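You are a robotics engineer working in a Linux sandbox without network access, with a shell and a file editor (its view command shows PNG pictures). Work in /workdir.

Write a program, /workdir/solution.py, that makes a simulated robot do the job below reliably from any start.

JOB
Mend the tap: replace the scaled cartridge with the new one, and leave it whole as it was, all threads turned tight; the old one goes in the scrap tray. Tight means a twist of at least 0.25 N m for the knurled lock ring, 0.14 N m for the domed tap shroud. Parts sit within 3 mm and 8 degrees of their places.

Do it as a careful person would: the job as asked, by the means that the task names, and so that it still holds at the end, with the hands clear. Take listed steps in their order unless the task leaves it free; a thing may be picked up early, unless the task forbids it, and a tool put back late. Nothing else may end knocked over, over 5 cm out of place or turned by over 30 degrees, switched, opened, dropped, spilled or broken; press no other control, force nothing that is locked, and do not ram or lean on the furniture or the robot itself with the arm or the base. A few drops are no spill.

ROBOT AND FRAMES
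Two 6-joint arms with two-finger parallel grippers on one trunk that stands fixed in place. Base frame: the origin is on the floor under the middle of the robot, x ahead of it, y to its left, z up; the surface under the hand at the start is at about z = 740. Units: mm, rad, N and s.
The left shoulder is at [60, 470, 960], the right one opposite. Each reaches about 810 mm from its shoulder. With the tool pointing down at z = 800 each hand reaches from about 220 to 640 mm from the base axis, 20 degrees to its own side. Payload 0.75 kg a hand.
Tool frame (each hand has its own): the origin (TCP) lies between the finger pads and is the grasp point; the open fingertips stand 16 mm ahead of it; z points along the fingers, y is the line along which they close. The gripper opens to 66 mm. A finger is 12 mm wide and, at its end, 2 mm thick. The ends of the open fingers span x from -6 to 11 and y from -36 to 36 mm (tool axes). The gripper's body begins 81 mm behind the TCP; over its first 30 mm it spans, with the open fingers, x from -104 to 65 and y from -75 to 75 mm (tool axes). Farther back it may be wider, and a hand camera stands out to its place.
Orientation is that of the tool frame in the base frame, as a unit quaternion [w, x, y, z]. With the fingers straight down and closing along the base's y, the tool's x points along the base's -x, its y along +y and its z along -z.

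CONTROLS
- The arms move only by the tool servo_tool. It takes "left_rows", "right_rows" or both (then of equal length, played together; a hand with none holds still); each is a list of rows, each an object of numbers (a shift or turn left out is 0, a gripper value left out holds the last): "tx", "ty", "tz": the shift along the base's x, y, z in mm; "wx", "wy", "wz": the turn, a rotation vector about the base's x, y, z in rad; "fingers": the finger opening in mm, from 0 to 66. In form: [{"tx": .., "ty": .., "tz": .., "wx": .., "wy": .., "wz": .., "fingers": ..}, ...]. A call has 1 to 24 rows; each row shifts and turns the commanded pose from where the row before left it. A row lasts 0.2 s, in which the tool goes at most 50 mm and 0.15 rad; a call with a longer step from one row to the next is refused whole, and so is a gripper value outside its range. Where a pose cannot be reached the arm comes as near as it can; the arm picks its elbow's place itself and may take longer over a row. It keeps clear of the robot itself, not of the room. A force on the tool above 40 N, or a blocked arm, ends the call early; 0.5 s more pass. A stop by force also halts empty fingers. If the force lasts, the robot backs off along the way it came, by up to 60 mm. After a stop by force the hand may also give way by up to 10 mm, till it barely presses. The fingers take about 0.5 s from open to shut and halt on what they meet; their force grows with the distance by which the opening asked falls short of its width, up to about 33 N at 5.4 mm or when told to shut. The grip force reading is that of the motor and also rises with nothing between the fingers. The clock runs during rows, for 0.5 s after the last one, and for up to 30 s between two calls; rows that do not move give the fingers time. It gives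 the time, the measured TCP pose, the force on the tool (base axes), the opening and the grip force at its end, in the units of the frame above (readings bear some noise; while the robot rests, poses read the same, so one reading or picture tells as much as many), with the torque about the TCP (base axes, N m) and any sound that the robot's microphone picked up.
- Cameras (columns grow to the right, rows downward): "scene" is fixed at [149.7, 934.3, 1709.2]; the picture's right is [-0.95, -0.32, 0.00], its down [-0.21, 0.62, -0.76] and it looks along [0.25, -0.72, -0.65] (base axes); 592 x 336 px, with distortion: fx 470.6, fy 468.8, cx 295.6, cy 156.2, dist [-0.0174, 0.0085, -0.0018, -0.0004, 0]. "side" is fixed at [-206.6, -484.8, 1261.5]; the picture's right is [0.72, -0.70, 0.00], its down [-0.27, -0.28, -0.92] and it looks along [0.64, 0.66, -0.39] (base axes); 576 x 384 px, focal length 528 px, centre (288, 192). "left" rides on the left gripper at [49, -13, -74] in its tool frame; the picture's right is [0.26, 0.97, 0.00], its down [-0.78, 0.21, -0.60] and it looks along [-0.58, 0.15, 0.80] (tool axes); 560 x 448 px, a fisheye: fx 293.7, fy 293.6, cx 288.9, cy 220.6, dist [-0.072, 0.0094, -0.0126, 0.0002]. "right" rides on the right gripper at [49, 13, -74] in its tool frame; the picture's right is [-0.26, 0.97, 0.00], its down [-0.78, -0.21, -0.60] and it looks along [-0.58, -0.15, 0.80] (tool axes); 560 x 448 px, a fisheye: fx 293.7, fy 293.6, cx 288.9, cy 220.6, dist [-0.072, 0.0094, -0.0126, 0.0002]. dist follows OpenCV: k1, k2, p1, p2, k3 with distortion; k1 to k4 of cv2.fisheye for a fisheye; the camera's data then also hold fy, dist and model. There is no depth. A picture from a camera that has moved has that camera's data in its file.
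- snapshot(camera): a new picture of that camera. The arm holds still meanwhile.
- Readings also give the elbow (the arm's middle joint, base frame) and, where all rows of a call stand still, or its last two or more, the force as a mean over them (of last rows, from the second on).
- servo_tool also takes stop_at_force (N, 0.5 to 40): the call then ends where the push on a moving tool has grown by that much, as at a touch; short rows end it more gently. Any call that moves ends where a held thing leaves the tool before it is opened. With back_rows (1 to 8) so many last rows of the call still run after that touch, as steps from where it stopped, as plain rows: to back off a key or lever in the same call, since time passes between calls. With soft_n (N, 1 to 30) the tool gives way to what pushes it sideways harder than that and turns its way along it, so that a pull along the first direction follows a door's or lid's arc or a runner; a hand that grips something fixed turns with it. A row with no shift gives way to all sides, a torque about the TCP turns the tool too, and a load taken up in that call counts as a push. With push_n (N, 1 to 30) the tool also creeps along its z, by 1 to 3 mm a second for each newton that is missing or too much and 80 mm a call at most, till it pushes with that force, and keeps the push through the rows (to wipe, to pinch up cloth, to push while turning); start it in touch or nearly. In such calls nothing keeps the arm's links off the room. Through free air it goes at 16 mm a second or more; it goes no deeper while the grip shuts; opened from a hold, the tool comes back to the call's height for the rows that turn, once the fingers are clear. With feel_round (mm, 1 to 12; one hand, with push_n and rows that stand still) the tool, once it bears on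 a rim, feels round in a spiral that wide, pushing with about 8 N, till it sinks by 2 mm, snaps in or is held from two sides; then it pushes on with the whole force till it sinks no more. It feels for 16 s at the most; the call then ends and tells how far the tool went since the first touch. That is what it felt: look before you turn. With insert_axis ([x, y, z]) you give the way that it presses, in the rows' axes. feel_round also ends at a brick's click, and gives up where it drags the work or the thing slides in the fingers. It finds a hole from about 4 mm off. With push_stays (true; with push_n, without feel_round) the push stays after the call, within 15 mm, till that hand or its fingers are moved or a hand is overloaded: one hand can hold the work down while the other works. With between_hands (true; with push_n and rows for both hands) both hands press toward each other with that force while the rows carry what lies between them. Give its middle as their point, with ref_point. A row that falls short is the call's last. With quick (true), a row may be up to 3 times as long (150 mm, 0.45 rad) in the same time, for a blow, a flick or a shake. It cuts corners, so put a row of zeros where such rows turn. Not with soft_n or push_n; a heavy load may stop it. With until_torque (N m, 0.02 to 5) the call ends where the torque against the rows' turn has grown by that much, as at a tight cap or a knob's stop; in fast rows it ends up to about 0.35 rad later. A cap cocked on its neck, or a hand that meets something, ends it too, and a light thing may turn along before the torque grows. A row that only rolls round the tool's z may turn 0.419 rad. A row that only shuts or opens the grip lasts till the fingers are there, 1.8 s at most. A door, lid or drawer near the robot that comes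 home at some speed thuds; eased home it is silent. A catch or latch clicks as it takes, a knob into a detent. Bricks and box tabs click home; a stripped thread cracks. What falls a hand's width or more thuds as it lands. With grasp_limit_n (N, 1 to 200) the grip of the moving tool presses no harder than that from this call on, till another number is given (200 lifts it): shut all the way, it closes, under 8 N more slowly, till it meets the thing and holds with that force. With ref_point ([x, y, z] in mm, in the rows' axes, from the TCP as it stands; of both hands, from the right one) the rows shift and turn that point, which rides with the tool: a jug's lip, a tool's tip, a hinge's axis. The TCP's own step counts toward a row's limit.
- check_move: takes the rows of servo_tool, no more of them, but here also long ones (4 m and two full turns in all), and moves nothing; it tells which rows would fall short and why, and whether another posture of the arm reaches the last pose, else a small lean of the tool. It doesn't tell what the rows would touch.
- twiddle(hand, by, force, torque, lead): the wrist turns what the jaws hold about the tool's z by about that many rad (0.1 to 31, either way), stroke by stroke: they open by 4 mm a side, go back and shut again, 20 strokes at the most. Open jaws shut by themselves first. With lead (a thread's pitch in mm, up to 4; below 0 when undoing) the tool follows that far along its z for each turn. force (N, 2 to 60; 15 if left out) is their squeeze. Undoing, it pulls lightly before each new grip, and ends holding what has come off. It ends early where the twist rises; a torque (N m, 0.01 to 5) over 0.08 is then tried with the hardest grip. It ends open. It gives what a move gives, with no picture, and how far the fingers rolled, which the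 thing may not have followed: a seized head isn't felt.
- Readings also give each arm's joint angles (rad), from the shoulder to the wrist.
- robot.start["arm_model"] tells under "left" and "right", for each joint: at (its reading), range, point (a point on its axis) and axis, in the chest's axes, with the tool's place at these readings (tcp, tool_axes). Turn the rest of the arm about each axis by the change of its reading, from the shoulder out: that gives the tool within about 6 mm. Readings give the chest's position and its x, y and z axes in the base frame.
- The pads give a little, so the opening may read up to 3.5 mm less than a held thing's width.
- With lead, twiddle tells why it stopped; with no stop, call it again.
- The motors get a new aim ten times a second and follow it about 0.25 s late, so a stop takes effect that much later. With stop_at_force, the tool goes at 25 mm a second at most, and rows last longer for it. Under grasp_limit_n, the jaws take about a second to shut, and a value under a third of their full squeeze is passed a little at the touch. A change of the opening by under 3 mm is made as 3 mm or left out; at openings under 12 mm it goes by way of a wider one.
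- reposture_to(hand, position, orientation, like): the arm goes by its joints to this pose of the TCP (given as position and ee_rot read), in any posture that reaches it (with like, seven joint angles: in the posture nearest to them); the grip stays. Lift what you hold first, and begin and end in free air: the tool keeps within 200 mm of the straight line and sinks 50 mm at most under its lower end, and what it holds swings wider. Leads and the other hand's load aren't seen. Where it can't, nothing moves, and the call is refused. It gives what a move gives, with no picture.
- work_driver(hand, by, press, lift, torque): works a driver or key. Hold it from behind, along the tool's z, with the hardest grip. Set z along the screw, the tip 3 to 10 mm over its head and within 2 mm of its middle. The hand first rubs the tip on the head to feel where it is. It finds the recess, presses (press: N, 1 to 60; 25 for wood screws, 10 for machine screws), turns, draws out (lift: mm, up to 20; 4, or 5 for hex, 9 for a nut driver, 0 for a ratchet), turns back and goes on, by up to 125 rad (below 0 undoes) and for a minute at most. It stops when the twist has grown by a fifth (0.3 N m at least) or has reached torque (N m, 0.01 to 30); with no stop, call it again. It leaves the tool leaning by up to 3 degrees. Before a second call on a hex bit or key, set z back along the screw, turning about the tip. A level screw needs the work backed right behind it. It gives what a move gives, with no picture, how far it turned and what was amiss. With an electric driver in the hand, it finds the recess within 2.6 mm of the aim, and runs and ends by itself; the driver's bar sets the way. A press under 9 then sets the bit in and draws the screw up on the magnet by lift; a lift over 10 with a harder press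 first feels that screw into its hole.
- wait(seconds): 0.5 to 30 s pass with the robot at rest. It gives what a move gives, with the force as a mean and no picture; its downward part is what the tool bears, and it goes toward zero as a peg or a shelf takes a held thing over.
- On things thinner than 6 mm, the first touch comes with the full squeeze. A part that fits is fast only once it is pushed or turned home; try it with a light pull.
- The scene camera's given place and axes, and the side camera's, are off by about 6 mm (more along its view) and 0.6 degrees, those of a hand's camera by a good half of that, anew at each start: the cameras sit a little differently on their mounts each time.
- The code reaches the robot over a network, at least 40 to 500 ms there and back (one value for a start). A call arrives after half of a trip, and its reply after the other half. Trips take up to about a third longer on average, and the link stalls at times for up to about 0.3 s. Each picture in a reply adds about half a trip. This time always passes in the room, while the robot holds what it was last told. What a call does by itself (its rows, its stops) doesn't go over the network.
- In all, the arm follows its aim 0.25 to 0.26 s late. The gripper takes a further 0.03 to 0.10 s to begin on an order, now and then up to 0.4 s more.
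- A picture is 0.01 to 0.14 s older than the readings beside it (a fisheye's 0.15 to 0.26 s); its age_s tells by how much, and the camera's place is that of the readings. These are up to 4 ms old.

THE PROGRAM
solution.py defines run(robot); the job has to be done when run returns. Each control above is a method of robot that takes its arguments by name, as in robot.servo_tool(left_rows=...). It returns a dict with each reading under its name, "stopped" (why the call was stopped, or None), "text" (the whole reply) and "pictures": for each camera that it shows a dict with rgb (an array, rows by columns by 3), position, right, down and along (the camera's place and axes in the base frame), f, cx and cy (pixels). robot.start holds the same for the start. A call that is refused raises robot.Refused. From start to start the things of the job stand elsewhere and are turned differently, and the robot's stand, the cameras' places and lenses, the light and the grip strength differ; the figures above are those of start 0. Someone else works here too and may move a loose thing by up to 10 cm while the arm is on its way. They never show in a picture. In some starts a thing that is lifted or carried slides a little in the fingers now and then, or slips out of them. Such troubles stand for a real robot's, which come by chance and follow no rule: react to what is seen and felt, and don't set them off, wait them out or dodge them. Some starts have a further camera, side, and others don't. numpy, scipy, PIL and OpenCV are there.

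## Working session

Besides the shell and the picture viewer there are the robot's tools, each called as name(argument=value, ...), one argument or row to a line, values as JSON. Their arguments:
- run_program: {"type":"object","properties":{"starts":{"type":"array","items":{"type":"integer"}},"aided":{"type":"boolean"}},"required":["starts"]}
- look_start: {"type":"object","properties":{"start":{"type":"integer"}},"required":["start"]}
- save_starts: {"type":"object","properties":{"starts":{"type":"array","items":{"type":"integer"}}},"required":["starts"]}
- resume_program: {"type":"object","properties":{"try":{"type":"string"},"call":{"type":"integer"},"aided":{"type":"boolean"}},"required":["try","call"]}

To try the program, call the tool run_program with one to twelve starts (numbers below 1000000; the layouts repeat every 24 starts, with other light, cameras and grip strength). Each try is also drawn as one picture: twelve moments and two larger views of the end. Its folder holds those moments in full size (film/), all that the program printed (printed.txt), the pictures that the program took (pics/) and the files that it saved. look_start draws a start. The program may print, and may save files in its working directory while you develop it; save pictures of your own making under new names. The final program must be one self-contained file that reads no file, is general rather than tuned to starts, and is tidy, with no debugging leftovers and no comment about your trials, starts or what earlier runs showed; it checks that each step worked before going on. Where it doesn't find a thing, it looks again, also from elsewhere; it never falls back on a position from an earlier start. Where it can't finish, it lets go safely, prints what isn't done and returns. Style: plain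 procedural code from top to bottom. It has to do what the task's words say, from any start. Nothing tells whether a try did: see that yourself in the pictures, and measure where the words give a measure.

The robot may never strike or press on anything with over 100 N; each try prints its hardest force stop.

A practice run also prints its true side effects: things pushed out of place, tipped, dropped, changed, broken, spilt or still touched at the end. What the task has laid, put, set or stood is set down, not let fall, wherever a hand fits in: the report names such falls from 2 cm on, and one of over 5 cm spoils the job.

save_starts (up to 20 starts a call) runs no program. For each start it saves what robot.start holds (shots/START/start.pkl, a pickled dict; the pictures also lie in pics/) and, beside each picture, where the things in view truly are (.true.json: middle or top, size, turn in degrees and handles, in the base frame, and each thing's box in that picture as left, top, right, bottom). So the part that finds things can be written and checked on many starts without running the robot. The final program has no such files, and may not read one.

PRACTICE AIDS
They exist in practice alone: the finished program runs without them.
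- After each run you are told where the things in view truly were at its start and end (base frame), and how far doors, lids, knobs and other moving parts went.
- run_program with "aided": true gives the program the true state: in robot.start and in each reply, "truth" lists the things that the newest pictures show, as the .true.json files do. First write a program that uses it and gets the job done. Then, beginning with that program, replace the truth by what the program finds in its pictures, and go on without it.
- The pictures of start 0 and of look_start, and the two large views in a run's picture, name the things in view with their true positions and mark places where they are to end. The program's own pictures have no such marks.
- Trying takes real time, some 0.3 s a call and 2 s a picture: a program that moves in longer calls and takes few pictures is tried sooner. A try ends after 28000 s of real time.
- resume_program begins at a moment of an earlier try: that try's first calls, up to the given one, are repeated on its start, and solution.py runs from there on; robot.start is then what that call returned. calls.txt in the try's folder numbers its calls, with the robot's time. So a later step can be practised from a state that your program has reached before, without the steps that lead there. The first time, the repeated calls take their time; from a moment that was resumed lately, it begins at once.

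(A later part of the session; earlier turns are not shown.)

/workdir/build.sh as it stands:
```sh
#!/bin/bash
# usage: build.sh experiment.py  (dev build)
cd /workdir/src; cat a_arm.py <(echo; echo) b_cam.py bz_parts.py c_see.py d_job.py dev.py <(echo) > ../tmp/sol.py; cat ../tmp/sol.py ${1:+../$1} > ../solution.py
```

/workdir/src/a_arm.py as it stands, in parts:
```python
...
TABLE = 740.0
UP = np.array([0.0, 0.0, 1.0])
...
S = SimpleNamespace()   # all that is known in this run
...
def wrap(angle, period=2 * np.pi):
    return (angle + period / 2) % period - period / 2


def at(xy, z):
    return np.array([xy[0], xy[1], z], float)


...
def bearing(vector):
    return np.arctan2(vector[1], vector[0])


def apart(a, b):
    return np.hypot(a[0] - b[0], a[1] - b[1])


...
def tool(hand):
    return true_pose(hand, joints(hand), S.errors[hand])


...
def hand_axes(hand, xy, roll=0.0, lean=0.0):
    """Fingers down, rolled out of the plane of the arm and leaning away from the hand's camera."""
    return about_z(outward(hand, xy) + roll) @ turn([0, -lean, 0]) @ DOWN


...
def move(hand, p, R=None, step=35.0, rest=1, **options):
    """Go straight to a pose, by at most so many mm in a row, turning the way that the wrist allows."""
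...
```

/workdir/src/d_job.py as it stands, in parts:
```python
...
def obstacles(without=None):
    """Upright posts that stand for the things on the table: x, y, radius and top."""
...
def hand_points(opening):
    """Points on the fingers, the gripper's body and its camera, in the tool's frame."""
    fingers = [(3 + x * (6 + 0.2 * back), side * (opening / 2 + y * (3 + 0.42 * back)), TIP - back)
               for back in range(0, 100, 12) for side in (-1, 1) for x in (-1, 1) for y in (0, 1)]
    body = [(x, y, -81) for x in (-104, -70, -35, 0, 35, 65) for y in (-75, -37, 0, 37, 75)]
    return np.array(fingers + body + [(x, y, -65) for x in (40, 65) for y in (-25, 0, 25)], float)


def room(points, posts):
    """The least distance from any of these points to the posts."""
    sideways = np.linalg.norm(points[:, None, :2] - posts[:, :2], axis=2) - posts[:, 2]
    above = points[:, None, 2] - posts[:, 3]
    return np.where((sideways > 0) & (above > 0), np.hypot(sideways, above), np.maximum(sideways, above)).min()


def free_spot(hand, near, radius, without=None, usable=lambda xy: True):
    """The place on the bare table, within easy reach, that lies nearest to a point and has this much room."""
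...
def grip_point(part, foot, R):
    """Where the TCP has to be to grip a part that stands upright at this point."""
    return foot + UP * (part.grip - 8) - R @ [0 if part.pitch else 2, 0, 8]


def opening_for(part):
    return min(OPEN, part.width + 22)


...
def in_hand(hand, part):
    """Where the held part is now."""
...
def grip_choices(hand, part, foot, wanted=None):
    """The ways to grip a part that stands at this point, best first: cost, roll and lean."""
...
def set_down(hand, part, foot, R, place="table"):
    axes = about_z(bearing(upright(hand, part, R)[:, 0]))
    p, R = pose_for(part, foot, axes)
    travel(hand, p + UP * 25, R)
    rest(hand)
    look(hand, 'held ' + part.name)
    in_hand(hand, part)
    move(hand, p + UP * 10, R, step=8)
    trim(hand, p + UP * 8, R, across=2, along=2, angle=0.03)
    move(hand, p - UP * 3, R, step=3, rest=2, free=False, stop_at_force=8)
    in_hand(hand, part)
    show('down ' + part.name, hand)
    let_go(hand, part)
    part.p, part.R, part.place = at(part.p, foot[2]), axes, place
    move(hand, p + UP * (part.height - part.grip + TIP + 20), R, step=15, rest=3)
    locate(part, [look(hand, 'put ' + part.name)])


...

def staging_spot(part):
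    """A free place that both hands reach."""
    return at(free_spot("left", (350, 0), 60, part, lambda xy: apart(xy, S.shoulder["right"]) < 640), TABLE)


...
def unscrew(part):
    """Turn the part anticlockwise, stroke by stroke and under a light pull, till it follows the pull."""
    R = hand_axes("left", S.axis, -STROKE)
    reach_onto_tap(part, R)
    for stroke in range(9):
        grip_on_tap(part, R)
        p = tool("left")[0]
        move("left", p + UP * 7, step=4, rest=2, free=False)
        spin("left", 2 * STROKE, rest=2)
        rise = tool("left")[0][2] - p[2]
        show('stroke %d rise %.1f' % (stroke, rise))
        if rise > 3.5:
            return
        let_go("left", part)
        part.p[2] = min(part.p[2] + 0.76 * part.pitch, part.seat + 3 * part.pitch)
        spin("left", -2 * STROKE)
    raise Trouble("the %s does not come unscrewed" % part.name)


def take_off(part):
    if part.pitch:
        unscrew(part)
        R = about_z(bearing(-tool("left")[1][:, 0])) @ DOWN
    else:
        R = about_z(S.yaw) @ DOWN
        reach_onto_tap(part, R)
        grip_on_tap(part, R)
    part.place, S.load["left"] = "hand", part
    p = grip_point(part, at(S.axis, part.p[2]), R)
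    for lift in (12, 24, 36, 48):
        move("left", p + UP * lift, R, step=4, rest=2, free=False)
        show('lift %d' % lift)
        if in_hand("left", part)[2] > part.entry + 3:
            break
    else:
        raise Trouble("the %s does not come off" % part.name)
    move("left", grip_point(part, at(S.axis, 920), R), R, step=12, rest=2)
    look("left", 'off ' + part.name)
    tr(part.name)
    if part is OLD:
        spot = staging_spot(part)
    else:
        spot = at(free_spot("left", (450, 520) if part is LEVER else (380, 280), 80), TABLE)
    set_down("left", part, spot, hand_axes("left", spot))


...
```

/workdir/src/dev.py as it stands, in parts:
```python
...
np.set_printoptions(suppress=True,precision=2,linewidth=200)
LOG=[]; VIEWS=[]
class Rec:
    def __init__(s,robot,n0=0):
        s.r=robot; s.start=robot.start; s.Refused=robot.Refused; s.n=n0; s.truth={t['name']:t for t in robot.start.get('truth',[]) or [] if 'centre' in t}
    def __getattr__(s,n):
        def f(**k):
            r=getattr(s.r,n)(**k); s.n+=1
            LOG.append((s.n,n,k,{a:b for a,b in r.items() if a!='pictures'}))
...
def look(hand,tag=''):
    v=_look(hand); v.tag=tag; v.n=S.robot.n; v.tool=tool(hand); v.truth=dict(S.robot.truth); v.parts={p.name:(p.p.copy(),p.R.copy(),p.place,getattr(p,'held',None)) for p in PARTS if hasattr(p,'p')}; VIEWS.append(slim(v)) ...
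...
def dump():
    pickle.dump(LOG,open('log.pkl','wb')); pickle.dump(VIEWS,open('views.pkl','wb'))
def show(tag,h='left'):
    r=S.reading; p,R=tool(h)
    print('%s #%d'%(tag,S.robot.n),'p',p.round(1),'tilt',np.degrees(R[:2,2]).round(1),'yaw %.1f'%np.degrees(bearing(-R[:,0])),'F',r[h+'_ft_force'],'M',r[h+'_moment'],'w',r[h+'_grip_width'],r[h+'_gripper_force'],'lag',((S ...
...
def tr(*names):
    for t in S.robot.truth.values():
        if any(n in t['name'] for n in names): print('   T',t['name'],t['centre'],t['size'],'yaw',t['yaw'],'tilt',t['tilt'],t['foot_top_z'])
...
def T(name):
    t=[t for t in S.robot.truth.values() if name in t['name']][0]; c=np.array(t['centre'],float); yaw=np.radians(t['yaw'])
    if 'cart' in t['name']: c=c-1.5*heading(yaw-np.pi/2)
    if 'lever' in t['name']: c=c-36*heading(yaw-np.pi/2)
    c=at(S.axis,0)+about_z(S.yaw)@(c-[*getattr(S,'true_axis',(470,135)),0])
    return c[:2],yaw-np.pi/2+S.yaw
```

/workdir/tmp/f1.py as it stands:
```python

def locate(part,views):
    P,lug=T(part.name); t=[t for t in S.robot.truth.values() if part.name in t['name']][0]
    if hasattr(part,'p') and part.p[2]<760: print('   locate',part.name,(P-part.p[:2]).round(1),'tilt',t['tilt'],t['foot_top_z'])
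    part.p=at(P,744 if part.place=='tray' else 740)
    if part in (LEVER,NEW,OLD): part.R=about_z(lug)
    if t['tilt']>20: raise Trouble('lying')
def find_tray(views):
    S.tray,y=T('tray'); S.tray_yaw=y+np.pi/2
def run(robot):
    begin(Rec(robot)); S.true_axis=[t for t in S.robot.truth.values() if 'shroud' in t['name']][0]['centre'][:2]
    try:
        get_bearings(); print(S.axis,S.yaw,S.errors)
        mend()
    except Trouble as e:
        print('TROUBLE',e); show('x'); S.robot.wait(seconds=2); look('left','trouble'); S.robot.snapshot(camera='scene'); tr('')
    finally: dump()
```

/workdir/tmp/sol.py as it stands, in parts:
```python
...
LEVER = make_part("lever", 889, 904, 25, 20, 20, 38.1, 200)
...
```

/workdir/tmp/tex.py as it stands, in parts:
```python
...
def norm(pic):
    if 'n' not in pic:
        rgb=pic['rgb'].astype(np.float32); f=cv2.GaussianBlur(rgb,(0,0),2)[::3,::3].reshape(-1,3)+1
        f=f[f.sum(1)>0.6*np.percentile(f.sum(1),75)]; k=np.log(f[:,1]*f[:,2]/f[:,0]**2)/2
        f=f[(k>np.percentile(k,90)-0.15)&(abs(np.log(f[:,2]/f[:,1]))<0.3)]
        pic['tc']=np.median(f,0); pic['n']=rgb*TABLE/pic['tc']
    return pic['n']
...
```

View /workdir/runs/022_start0/film.png

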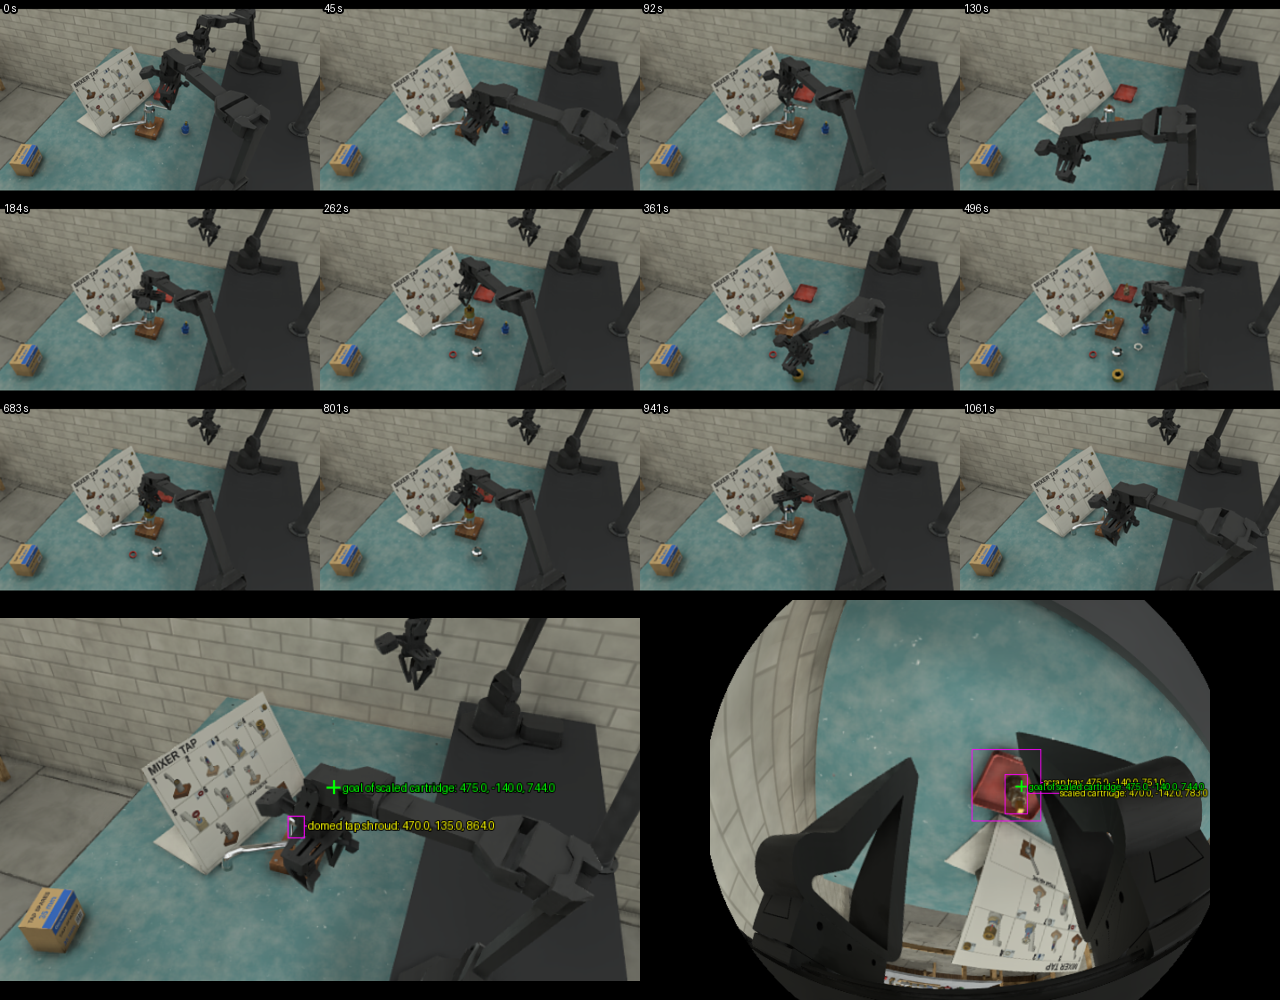

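```bash
cd /workdir; cut -c1-175 runs/022_start0/printed.txt | head -150; du -sh runs/022_start0; df -h . | tail -1
```

```text
(np.float64(0.8721742704480066), 2433)
(np.float64(0.9341317365269461), 1837)
[467.45 131.07] -0.0024484556648268524 {'left': array([-1.25,  5.29, -5.34, 24.59,  4.7 , 12.99, -3.18,  1.49,  2.01, -9.9 , -6.74, -0.64,  0.  , -0.  , -0.71, -3.15, -2.77,  
CK s0 41
lift 12 #58 p [471.5 131.4 921.5] tilt [ 0.2 -0.1] yaw -0.2 F [-12.5, 9.0, -2.6] M [-0.02, -0.08, -0.04] w 38.1 33.2 lag [-3 12 -3  3  2  0] heard: pop
lift 24 #59 p [471.4 130.7 934. ] tilt [ 0.2 -0.2] yaw -0.2 F [3.7, -2.5, -5.1] M [0.04, -0.06, -0.06] w 38.1 33.7 lag [  7 -18   0   1   1   8] 
   T tap lever [433.0, 136.0, 932.0] [40.0, 112.0, 25.0] yaw -90.0 tilt 1 [919.0, 945.0]
down lever #68 p [451.  522.  759.4] tilt [0.3 0.2] yaw 7.3 F [-2.9, 0.0, 1.1] M [-0.11, -0.17, 0.0] w 38.1 32.8 lag [0 0 0 0 0 0] stopped in row 7 (left hand): the force on t
   locate lever [-2.2  0.4] tilt 0 [740.0, 765.0]
CK s1 72
stroke 0 rise 1.0 #89 p [467.8 132.2 874.1] tilt [0.4 0.4] yaw 97.8 F [7.3, -6.8, -8.8] M [0.09, 0.03, -0.16] w 51.5 33.0 lag [ -1 -14 -32  10  30   0] 
stroke 1 rise 1.2 #97 p [468.1 131.6 874.6] tilt [0.1 0.2] yaw 96.8 F [-9.6, 8.5, -18.1] M [-0.17, -0.31, -0.16] w 51.5 33.1 lag [ -3 -23 -15   3  13  10] 
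stroke 2 rise 2.1 #104 p [468.1 130.7 875.3] tilt [0.  0.4] yaw 97.5 F [-7.3, 5.8, -16.6] M [-0.06, -0.2, -0.13] w 51.5 31.3 lag [ -2 -24  -9   3   8   6] 
stroke 3 rise 6.2 #112 p [468.3 132.5 879.5] tilt [0.3 0.6] yaw 97.8 F [7.6, -4.6, -3.9] M [0.07, -0.06, -0.14] w 51.5 30.1 lag [  1 -15 -11   7   5   0] 
lift 12 #113 p [468.4 132.4 884.6] tilt [0.3 0.5] yaw 97.9 F [1.1, -2.0, -6.2] M [0.01, -0.09, -0.05] w 51.5 29.9 lag [ -6 -17 -10  11   4 -10] 
lift 24 #114 p [467.6 132.9 897.6] tilt [0.3 0.3] yaw 98.1 F [-0.2, -0.7, -6.0] M [0.0, -0.1, 0.1] w 51.5 29.7 lag [ -5 -11 -19   9   8 -11] 
lift 36 #115 p [468.5 132.4 910.4] tilt [0.5 0.2] yaw 98.0 F [0.2, 0.0, -6.1] M [-0.03, -0.1, 0.1] w 51.5 30.1 lag [ -4 -11 -16  11   9 -10] 
   T domed tap shroud [472.0, 135.0, 944.0] [52.0, 52.0, 47.0] yaw -80.0 tilt 1 [920.0, 967.0]
down shroud #123 p [381.  279.9 772.8] tilt [-0.1 -0.3] yaw -30.6 F [-0.5, -0.6, 2.1] M [0.14, -0.17, 0.07] w 51.5 30.5 lag [0 0 0 0 0 0] stopped in row 7 (left hand): the for
   locate shroud [-2.7  0.4] tilt 0 [740.0, 787.0]
CK s2 127
lift 12 #138 p [468.6 131.3 900.6] tilt [-0.1 -0.1] yaw -0.5 F [1.9, 0.2, -4.9] M [-0.04, -0.07, 0.09] w 32.0 18.6 lag [  6 -13 -16  -4   6   2] 
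lift 24 #139 p [470.  129.8 914.9] tilt [-0.1 -0.1] yaw -0.1 F [0.1, 0.6, -5.3] M [-0.05, -0.05, -0.04] w 32.0 18.2 lag [  3 -21   6  -4  -8   5] 
   T hot limit ring [471.0, 134.0, 926.0] [33.0, 33.0, 9.0] yaw -90.0 tilt 0 [921.0, 931.0]
down hot limit ring #147 p [486.1 308.6 761.6] tilt [ 0.9 -0.3] yaw -21.1 F [-1.5, 2.1, 11.8] M [-0.66, -0.96, -0.04] w 32.0 18.3 lag [ 7 33  5 -2 10 11] 
   locate hot limit ring [-0.9 -0.1] tilt 0 [740.0, 749.0]
CK s3 151
stroke 0 rise 1.7 #171 p [467.8 132.  870.5] tilt [0.6 0. ] yaw 97.0 F [4.3, -3.0, -10.9] M [0.11, -0.3, -0.15] w 45.8 32.6 lag [ -2 -16 -25  11  22   4] 
stroke 1 rise 1.9 #179 p [468.2 131.3 872.2] tilt [-0.1  0.2] yaw 97.5 F [-6.1, 4.4, -14.6] M [0.07, -0.2, -0.17] w 45.8 33.1 lag [  0 -25  -8  -4   4   7] 
stroke 2 rise 3.5 #192 p [468.3 132.8 874.2] tilt [-0.7  0.4] yaw 97.2 F [-6.5, 5.7, -12.4] M [-0.11, -0.44, -0.11] w 45.8 30.6 lag [  3 -21  -9   4   4  11] 
stroke 3 rise 4.1 #202 p [468.8 130.7 876.5] tilt [-0.3  0.4] yaw 97.2 F [-1.2, 1.4, -5.5] M [0.03, -0.11, -0.1] w 45.8 32.1 lag [  1 -23  -5   1   4   7] 
lift 12 #203 p [467.9 130.9 878.4] tilt [-0.5  0.3] yaw 97.3 F [11.9, -9.3, -3.2] M [0.1, -0.02, -0.08] w 45.8 31.5 lag [  7 -30  17  -1  -1   4] 
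lift 24 #204 p [468.  128.9 893.1] tilt [-0.2  0.1] yaw 97.4 F [0.4, -0.1, -5.7] M [-0.1, -0.05, -0.05] w 45.8 32.0 lag [  3 -28   5  -2  -3  -1] 
lift 36 #205 p [469.3 129.5 906.4] tilt [-0.   0.1] yaw 97.4 F [0.3, -1.0, -6.1] M [-0.08, -0.08, 0.11] w 45.8 31.8 lag [ -6 -28   9   0  -5  -8] 
   T knurled lock ring [471.0, 135.0, 930.0] [46.0, 46.0, 27.0] yaw -80.0 tilt 0 [916.0, 944.0]
down lock ring #215 p [340.7 379.9 765.2] tilt [ 1.  -0.1] yaw -17.9 F [3.5, -0.7, 0.9] M [-0.11, 0.25, -0.07] w 45.8 31.9 lag [0 0 0 0 0 0] stopped in row 6 (left hand): the 
   locate lock ring [-2.5 -0.3] tilt 0 [740.0, 767.0]
CK s4 219
lift 12 #238 p [469.1 131.6 891.8] tilt [ 0.2 -0.2] yaw -0.0 F [2.2, -2.7, -5.6] M [-0.07, -0.12, 0.04] w 37.1 16.5 lag [ -5  -8 -19   2  10  -7] 
lift 24 #239 p [469.1 131.7 904.8] tilt [-0.  -0.1] yaw 0.0 F [0.4, -0.5, -4.9] M [-0.11, -0.08, 0.02] w 37.1 15.7 lag [ -3 -10 -11   0   0  -7] 
   T thrust washer [469.0, 135.0, 924.0] [38.0, 38.0, 6.0] yaw -90.0 tilt 0 [921.0, 927.0]
down thrust washer #249 p [302.8 197.8 762.1] tilt [ 0.4 -0.6] yaw -48.6 F [2.5, -1.4, -2.1] M [-0.08, -0.05, 0.03] w 37.1 16.2 lag [0 0 0 0 0 0] stopped in row 3 (left hand):
   locate thrust washer [-1.1 -0.5] tilt 0 [740.0, 746.0]
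CK s5 253
lift 12 #265 p [468.7 131.4 881.7] tilt [-0.5  0.5] yaw -0.4 F [0.7, -2.0, -13.1] M [-0.26, -0.42, 0.09] w 22.7 32.8 lag [ -7 -32 -18   4  15  -3] 
lift 24 #266 p [468.3 131.5 892.5] tilt [-1.3  0.6] yaw -0.1 F [1.9, -2.6, -16.2] M [-0.15, -0.31, -0.08] w 22.7 32.8 lag [ -4 -40  -6  -4   0   6] 
lift 36 #267 p [469.2 130.7 919.3] tilt [-0.  -0.1] yaw -0.1 F [2.5, -1.0, -4.3] M [-0.09, -0.02, -0.09] w 22.7 33.4 lag [  5 -14  -4  -2  -4   5] 
   T scaled cartridge [471.0, 135.0, 958.0] [35.0, 38.0, 78.0] yaw -91.0 tilt 3 [918.0, 998.0]
down scaled cartridge #279 p [351.9  -3.9 805.5] tilt [ 1.4 -0.5] yaw -58.4 F [3.5, -5.5, 0.8] M [0.06, 0.1, -0.02] w 22.7 32.9 lag [0 0 0 0 0 0] stopped in row 3 (left hand):
   locate scaled cartridge [-1.6  0.3] tilt 0 [740.0, 818.0]
CK s6 283
ferry scaled cartridge right 2.220446049250313e-15 2.220446049250313e-15 0.0
   locate scaled cartridge [0. 0.] tilt 0 [740.0, 818.0]
down scaled cartridge #306 p [ 470.4 -142.7  802.4] tilt [-0.4 -0.5] yaw 38.5 F [-1.3, -1.3, -2.1] M [0.09, -0.01, -0.03] w 22.7 33.1 lag [0 0 0 0 0 0] stopped in row 3 (right
   locate scaled cartridge [-1.6 -3.2] tilt 0 [744.0, 822.0]
CK s7 311
   locate new cartridge [0. 0.] tilt 0 [740.0, 818.0]
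   T new cartridge [469.0, 137.0, 956.0] [35.0, 38.0, 78.0] yaw -89.0 tilt 0 [917.0, 995.0]
   T new cartridge [467.0, 135.0, 899.0] [35.0, 38.0, 78.0] yaw -90.0 tilt 1 [860.0, 938.0]
entered -11.2 #335 p [470.1 131.5 900.2] tilt [-0.   0.2] yaw -0.1 F [4.7, -2.2, 3.6] M [-0.05, -0.01, -0.07] w 22.7 33.1 lag [ 7 17  1  0  8  6] 
pushed 3: 5.9 #336 p [470.5 131.2 887.3] tilt [ 0.5 -0.3] yaw -0.0 F [2.3, -0.9, 12.4] M [0.17, 0.2, -0.08] w 22.7 32.7 lag [ 8 33  6  2 -2  5] 
pushed 9: -0.1 #337 p [470.3 131.5 881.3] tilt [ 0.3 -0.3] yaw 0.0 F [-7.8, 7.1, 9.9] M [-0.05, 0.01, -0.07] w 22.7 33.0 lag [ 8 34  5  0 -3  4] 
   T new cartridge [468.0, 135.0, 865.0] [35.0, 38.0, 78.0] yaw -90.0 tilt 1 [826.0, 905.0]
   T new cartridge [468.0, 135.0, 865.0] [35.0, 38.0, 78.0] yaw -90.0 tilt 1 [826.0, 905.0]
CK s8 342
   locate thrust washer [0. 0.] tilt 0 [740.0, 746.0]
   T thrust washer [471.0, 135.0, 921.0] [38.0, 38.0, 6.0] yaw -90.0 tilt 0 [918.0, 924.0]
   T thrust washer [470.0, 135.0, 891.0] [38.0, 38.0, 6.0] yaw -90.0 tilt 2 [888.0, 895.0]
entered -2.3 #373 p [471.4 131.  898.9] tilt [ 0.5 -0.1] yaw -0.1 F [-1.2, -1.0, 9.5] M [0.16, 0.27, -0.08] w 37.1 12.9 lag [ -3  21  24  -1 -16   2] 
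pushed 3: -0.1 #374 p [470.8 130.6 879.1] tilt [ 0.8 -0. ] yaw -0.3 F [4.5, -3.0, 9.2] M [0.18, 0.15, 0.12] w 37.1 12.3 lag [ 6 23  5  0  6 -8] 
pushed 9: -0.2 #375 p [470.9 130.4 879. ] tilt [ 0.8 -0. ] yaw -0.4 F [-4.1, 3.3, 12.7] M [0.13, 0.27, 0.11] w 37.1 13.4 lag [  4  28  16   3 -10  -6] 
   T thrust washer [471.0, 134.0, 865.0] [38.0, 38.0, 6.0] yaw -90.0 tilt 0 [862.0, 868.0]
   T thrust washer [471.0, 134.0, 865.0] [38.0, 38.0, 6.0] yaw -90.0 tilt 0 [862.0, 868.0]
CK s9 380
   locate lock ring [0. 0.] tilt 0 [740.0, 767.0]
   T knurled lock ring [471.0, 134.0, 934.0] [46.0, 46.0, 27.0] yaw 16.0 tilt 1 [920.0, 948.0]
   T knurled lock ring [468.0, 135.0, 885.0] [46.0, 46.0, 27.0] yaw 17.0 tilt 0 [871.0, 899.0]
entered -9.1 #402 p [469.6 130.9 882.9] tilt [-0.1  0.1] yaw 0.3 F [-0.2, -0.3, 2.4] M [0.11, 0.02, 0.05] w 47.0 32.7 lag [ -5  10  22   5 -10  -5] 
pushed 3: 0.2 #403 p [469.9 130.8 873.2] tilt [0.  0.1] yaw 0.0 F [2.7, -0.8, 6.9] M [-0.01, 0.22, 0.04] w 47.0 33.4 lag [  6  12  25   7 -14   1] 
pushed 9: 0.1 #404 p [470.  130.8 873.1] tilt [0.  0.1] yaw 0.0 F [4.7, -2.3, 13.5] M [0.39, 0.2, -0.05] w 47.0 33.5 lag [  4  19  34   7 -29  10] 
   T knurled lock ring [470.0, 135.0, 863.0] [46.0, 46.0, 27.0] yaw 16.0 tilt 0 [849.0, 876.0]
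screw 4.79 #420 p [467.9 131.2 870.2] tilt [ 0.1 -0.7] yaw -175.9 F [-0.2, -0.3, 7.2] M [0.06, 0.08, 0.16] w 46.1 30.6 lag [  4  23  -2  -9   8 -13] 
screw 9.57 #431 p [468.  131.4 869. ] tilt [ 0.7 -1.1] yaw -176.1 F [-8.8, 7.2, 5.8] M [-0.33, -0.15, 0.11] w 45.8 33.0 lag [ 6 26 -3 -8  9 -1] 
screw 14.36 #444 p [467.7 130.8 870.3] tilt [-0.3 -0. ] yaw -176.5 F [8.7, -7.6, 2.0] M [0.51, 0.11, 0.14] w 45.8 33.0 lag [ 2  2  1 -2  8 -4] 
screw 19.14 #453 p [467.7 130.9 869. ] tilt [-0.2 -0.6] yaw -175.5 F [-1.8, 0.9, 0.3] M [-0.06, -0.16, 0.38] w 45.8 31.6 lag [  3   4   0  -8  13 -13] 
tight turned 19.21 idle 0.14 #460 p [468.2 132.  868.1] tilt [0.3 0. ] yaw 93.3 F [7.0, -4.3, 2.5] M [0.03, 0.59, -0.43] w 45.8 31.6 lag [0 0 0 0 0 0] stopped in row 3 (left h
tight turned 19.21 idle 0.14 #461 p [468.3 132.  868.1] tilt [0.3 0. ] yaw 93.0 F [7.4, -7.1, 2.7] M [0.17, 0.32, 0.49] w 45.8 31.7 lag [  0   0   0   0   0 -39] 
tight turned 19.25 idle 0.14 #462 p [468.2 132.1 868.2] tilt [0.3 0. ] yaw 90.9 F [-1.0, 0.5, -0.6] M [-0.15, 0.01, 0.57] w 45.8 31.8 lag [  0   1  -1   0   1 -47] 
   T knurled lock ring [470.0, 135.0, 858.0] [46.0, 46.0, 27.0] yaw 1.0 tilt 0 [845.0, 872.0]
CK s10 466
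   locate hot limit ring [0. 0.] tilt 0 [740.0, 749.0]
   T hot limit ring [471.0, 136.0, 920.0] [33.0, 33.0, 9.0] yaw -91.0 tilt 0 [916.0, 925.0]
   T hot limit ring [469.0, 136.0, 893.0] [33.0, 33.0, 9.0] yaw -91.0 tilt 0 [888.0, 897.0]
entered -10.0 #490 p [468.  133.2 891.3] tilt [ 1.1 -0.4] yaw 68.5 F [1.3, -0.4, 3.6] M [0.02, 0.08, -0.07] w 33.0 19.3 lag [ 5 21 -2 -3 12  7] 
pushed 3: -0.1 #491 p [469.3 132.4 889.3] tilt [ 1.1 -0.1] yaw 68.6 F [-1.7, 0.1, 3.9] M [0.08, 0.27, -0.04] w 33.0 18.9 lag [-7 15  1  0 -3  4] 
pushed 9: -0.4 #492 p [469.3 132.5 888.9] tilt [ 1.5 -0.5] yaw 68.5 F [-0.3, -1.3, 11.8] M [0.03, 0.1, 0.11] w 33.0 19.0 lag [-7 29 12  3 -4 -4] 
   T hot limit ring [470.0, 135.0, 876.0] [33.0, 33.0, 9.0] yaw -91.0 tilt 0 [872.0, 881.0]
   T hot limit ring [470.0, 135.0, 876.0] [33.0, 33.0, 9.0] yaw -91.0 tilt 0 [872.0, 881.0]
CK s11 497
   locate shroud [0. 0.] tilt 0 [740.0, 787.0]
   T domed tap shroud [468.0, 134.0, 941.0] [52.0, 52.0, 47.0] yaw 17.0 tilt 0 [917.0, 965.0]
   T domed tap shroud [469.0, 135.0, 899.0] [52.0, 52.0, 47.0] yaw 17.0 tilt 1 [875.0, 923.0]
entered -11.7 #521 p [468.7 130.9 891.7] tilt [-0.5  0.2] yaw 0.4 F [2.1, -0.8, 3.8] M [0.0, 0.1, -0.07] w 53.1 32.6 lag [ 8  6 19 -3 -6  7] 
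pushed 3: -0.1 #522 p [468.9 130.8 874.3] tilt [-0.1  0.1] yaw 0.5 F [8.2, -5.1, 10.2] M [0.24, 0.27, -0.08] w 53.1 33.6 lag [ 7 15 19 -1 -9  4] 
pushed 9: -0.3 #523 p [468.9 130.9 874.1] tilt [ 0.2 -0.1] yaw 0.4 F [4.9, -2.4, 15.1] M [0.27, 0.25, 0.08] w 53.1 32.9 lag [  7  27  17   3 -12  -5] 
   T domed tap shroud [470.0, 135.0, 867.0] [52.0, 52.0, 47.0] yaw 17.0 tilt 0 [843.0, 890.0]
screw 4.78 #540 p [467.8 131.1 873.2] tilt [-0.  -0.7] yaw -176.3 F [-4.5, 2.4, 6.4] M [0.35, -0.14, 0.12] w 52.5 32.1 lag [ 0 24  3 -1  3 -9] 
screw 9.58 #550 p [467.5 131.2 871.9] tilt [ 0.7 -0.7] yaw -176.8 F [1.3, -1.8, 9.3] M [-0.13, 0.16, 0.13] w 51.5 32.5 lag [ 4 26 -2 -2  7 -3] 
screw 14.36 #561 p [467.8 130.9 872.9] tilt [-0.4 -0.2] yaw -176.3 F [-0.9, -0.1, 0.2] M [0.29, -0.05, 0.13] w 51.5 33.2 lag [ 4  3  2 -3  2 -4] 
tight turned 18.94 idle 0.13 #570 p [468.  130.9 872.7] tilt [-0.4 -0.6] yaw -163.6 F [5.2, -3.1, 2.5] M [0.01, 0.3, -0.34] w 51.5 31.2 lag [0 0 0 0 0 0] stopped in row 14 (le
tight turned 18.95 idle 0.13 #571 p [468.  131.  872.7] tilt [-0.4 -0.6] yaw -164.1 F [4.4, -4.2, 1.9] M [0.56, 0.03, 0.33] w 51.5 31.0 lag [  0   0  -1   0   0 -22] 
tight turned 18.96 idle 0.13 #572 p [468.  131.  872.7] tilt [-0.4 -0.6] yaw -164.7 F [-3.6, 1.5, 0.5] M [0.09, 0.0, 0.74] w 51.5 31.3 lag [  0   0  -1   0   0 -42] 
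   T domed tap shroud [470.0, 135.0, 864.0] [52.0, 52.0, 47.0] yaw 16.0 tilt 0 [840.0, 887.0]
CK s12 576
   locate lever [0. 0.] tilt 0 [740.0, 765.0]
   T tap lever [437.0, 134.0, 930.0] [40.0, 112.0, 25.0] yaw -90.0 tilt 0 [917.0, 943.0]
   T tap lever [435.0, 135.0, 921.0] [40.0, 112.0, 25.0] yaw -90.0 tilt 1 [908.0, 934.0]
entered -13.1 #606 p [468.4 130.9 911.2] tilt [-0.7  0.3] yaw -0.2 F [1.5, -1.9, 2.4] M [0.09, 0.0, -0.02] w 38.1 32.7 lag [-5  6 14  0 -7  4] 
pushed 3: 1.3 #607 p [468.4 131.1 910.6] tilt [-0.4 -0.1] yaw -0.1 F [11.2, -9.5, 2.5] M [-0.01, 0.11, -0.08] w 38.1 33.5 lag [ -3 -11  17  -4 -13   1] 
pushed 9: 1.1 #608 p [468.5 130.7 910.4] tilt [ 0.1 -0.1] yaw -0.2 F [0.3, 0.8, 14.1] M [0.13, 0.25, 0.07] w 38.1 33.0 lag [  4  27  22   1 -20  -8] 
   T tap lever [434.0, 135.0, 903.0] [40.0, 112.0, 25.0] yaw -90.0 tilt 0 [890.0, 915.0]
press 0 #618 p [469.5 131.8 932.2] tilt [ 0.2 -0.2] yaw 0.0 F [12.9, -10.2, 2.2] M [0.05, 0.08, -0.05] w 1.0 0.1 lag [-1 -2 -3  1  4  2] 
press 6 #619 p [469.4 132.8 931. ] tilt [ 0.2 -0.1] yaw -0.2 F [-5.3, 3.5, 7.4] M [0.05, 0.06, 0.1] w 0.0 25.2 lag [  0  30   6   2 -10  -4] 
press 12 #620 p [469.4 132.5 930.7] tilt [ 0.6 -0.3] yaw 0.1 F [2.9, -2.1, 17.6] M [0.24, 0.33, -0.11] w 0.0 26.0 lag [  5  39  10   4 -15   1] 
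press 18 #621 p [469.1 132.5 930. ] tilt [ 0.8 -0.6] yaw 0.1 F [-12.3, 10.4, 14.6] M [-0.08, 0.11, 0.07] w 0.0 26.1 lag [  4  49   9   2 -18  -8] heard: snap
   T tap lever [434.0, 135.0, 902.0] [40.0, 112.0, 25.0] yaw -90.0 tilt 0 [889.0, 914.0]
100M	runs/022_start0
/dev/vda        252G  2.5G   79G   4% /
```

```bash
cd /workdir; python3 - <<'E'
s=open('src/d_job.py').read()
s=s.replace('''    move(hand, p - UP * 3, R, step=3, rest=2, free=False, stop_at_force=8)
    in_hand(hand, part)
    show('down ' + part.name, hand)
''','''    for push in (1, 3, 5, 7):
        before = in_hand(hand, part)[2]
        move(hand, p - UP * push, R, step=3, rest=2, free=False)
        show('down %d %s %.1f' % (push, part.name, in_hand(hand, part)[2] - foot[2]), hand)
        if in_hand(hand, part)[2] < foot[2] + 0.6 or before - part.p[2] < 0.4:
            break
''')
s=s.replace('''        spot = at(free_spot("left", (450, 520) if part is LEVER else (380, 280), 80), TABLE)
    set_down("left", part, spot, hand_axes("left", spot))''','''        spot = parking_spot(part)
    set_down("left", part, spot, hand_axes("left", spot, grip_choices("left", part, spot)[0][1]))''')
s=s.replace('''def staging_spot(part):
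    """A free place that both hands reach."""
    return at(free_spot("left", (350, 0), 60, part, lambda xy: apart(xy, S.shoulder["right"]) < 640), TABLE)
''','''def roomy(part, xy):
    """Whether the left hand has room all round to grip the part there."""
    points, posts = hand_points(opening_for(part)), obstacles(part)
    rolls = [hand_axes("left", xy, roll) for roll in (-0.8, 0, 0.8)]
    return min(room(grip_point(part, at(xy, TABLE), R) + points @ R.T, posts) for R in rolls) > 15


def parking_spot(part):
    near, radius = ((450, 560), 120) if part is LEVER else ((380, 300), 85)
    return at(free_spot("left", near, radius, part, lambda xy: roomy(part, xy)), TABLE)


def staging_spot(part):
    """A free place that both hands reach."""
    return at(free_spot("left", (350, 0), 60, part, lambda xy: apart(xy, S.shoulder["right"]) < 640 and roomy(part, xy)), TABLE)
''')
s=s.replace('''        if rise > 3.5:
            return
''','''        if rise > 2.5:
            move("left", p + UP * 16, step=4, rest=2, free=False)
            show('test %.1f' % (tool("left")[0][2] - p[2]))
            if tool("left")[0][2] > p[2] + 10:
                return
''')
s=s.replace("    for lift in (12, 24, 36, 48):\n","    for lift in (24, 36, 48) if part.pitch else (12, 24, 36, 48):\n")
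s=s.replace("    tr(part.name)\n","    cmp(part)\n")
s=s.replace("    look(hand, 'held ' + part.name)\n    in_hand(hand, part)","    look(hand, 'held ' + part.name)\n    cmp(part, hand)\n    in_hand(hand, part)")
open('src/d_job.py','w').write(s)
s=open('src/dev.py').read()
s+='''
def cmp(part,h='left'):
    t=[t for t in S.robot.truth.values() if part.name in t['name']]
    if not t: return
    t=t[0]; P,lug=T(part.name); p,R=tool(h)
    if part.place=='hand': bp,bR=p+R@part.held[0],R@part.held[1]
    else: bp,bR=part.p,part.R
    d=(at(P,t['centre'][2])-(bp+bR[:,2]*part.height/2))@R
    print('   CMP%s'%('!!' if np.linalg.norm(d)>4 or t['tilt']>4 else ''),part.name,part.place,'d(tool)',d.round(1),'tilt',t['tilt'],'dyaw %.0f'%np.degrees(wrap(lug-bearing(bR[:,0]))),t['foot_top_z'])
'''
open('src/dev.py','w').write(s)
s=open('tmp/f1.py').read()
s=s.replace("    finally: dump()","    finally:\n        dump(); print('\\n'*3)")
open('tmp/f1.py','w').write(s)
E
python3 - <<'E'
# quiet printing: everything goes to a log file, only flagged lines are printed
s=open('/workdir/src/dev.py').read()
s=s.replace("LOG=[]; VIEWS=[]","""LOG=[]; VIEWS=[]
import builtins
def print(*a):
    t=' '.join(map(str,a))
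    if hasattr(S,'robot'): open('full.txt','a').write(t+'\\n')
    if not hasattr(S,'robot') or '!!' in t or 'TROUBLE' in t: builtins.print(t[:200])""")
open('/workdir/src/dev.py','w').write(s)
s=open('/workdir/tmp/f1.py').read()
s=s.replace("print('   locate',part.name","print('   locate'+('!!' if apart(P,part.p)>6 else ''),part.name").replace("; print('\\n'*3)","")
open('/workdir/tmp/f1.py','w').write(s)
E
./build.sh tmp/f1.py; python3 -c "import solution"
```

```text
(no output)
```

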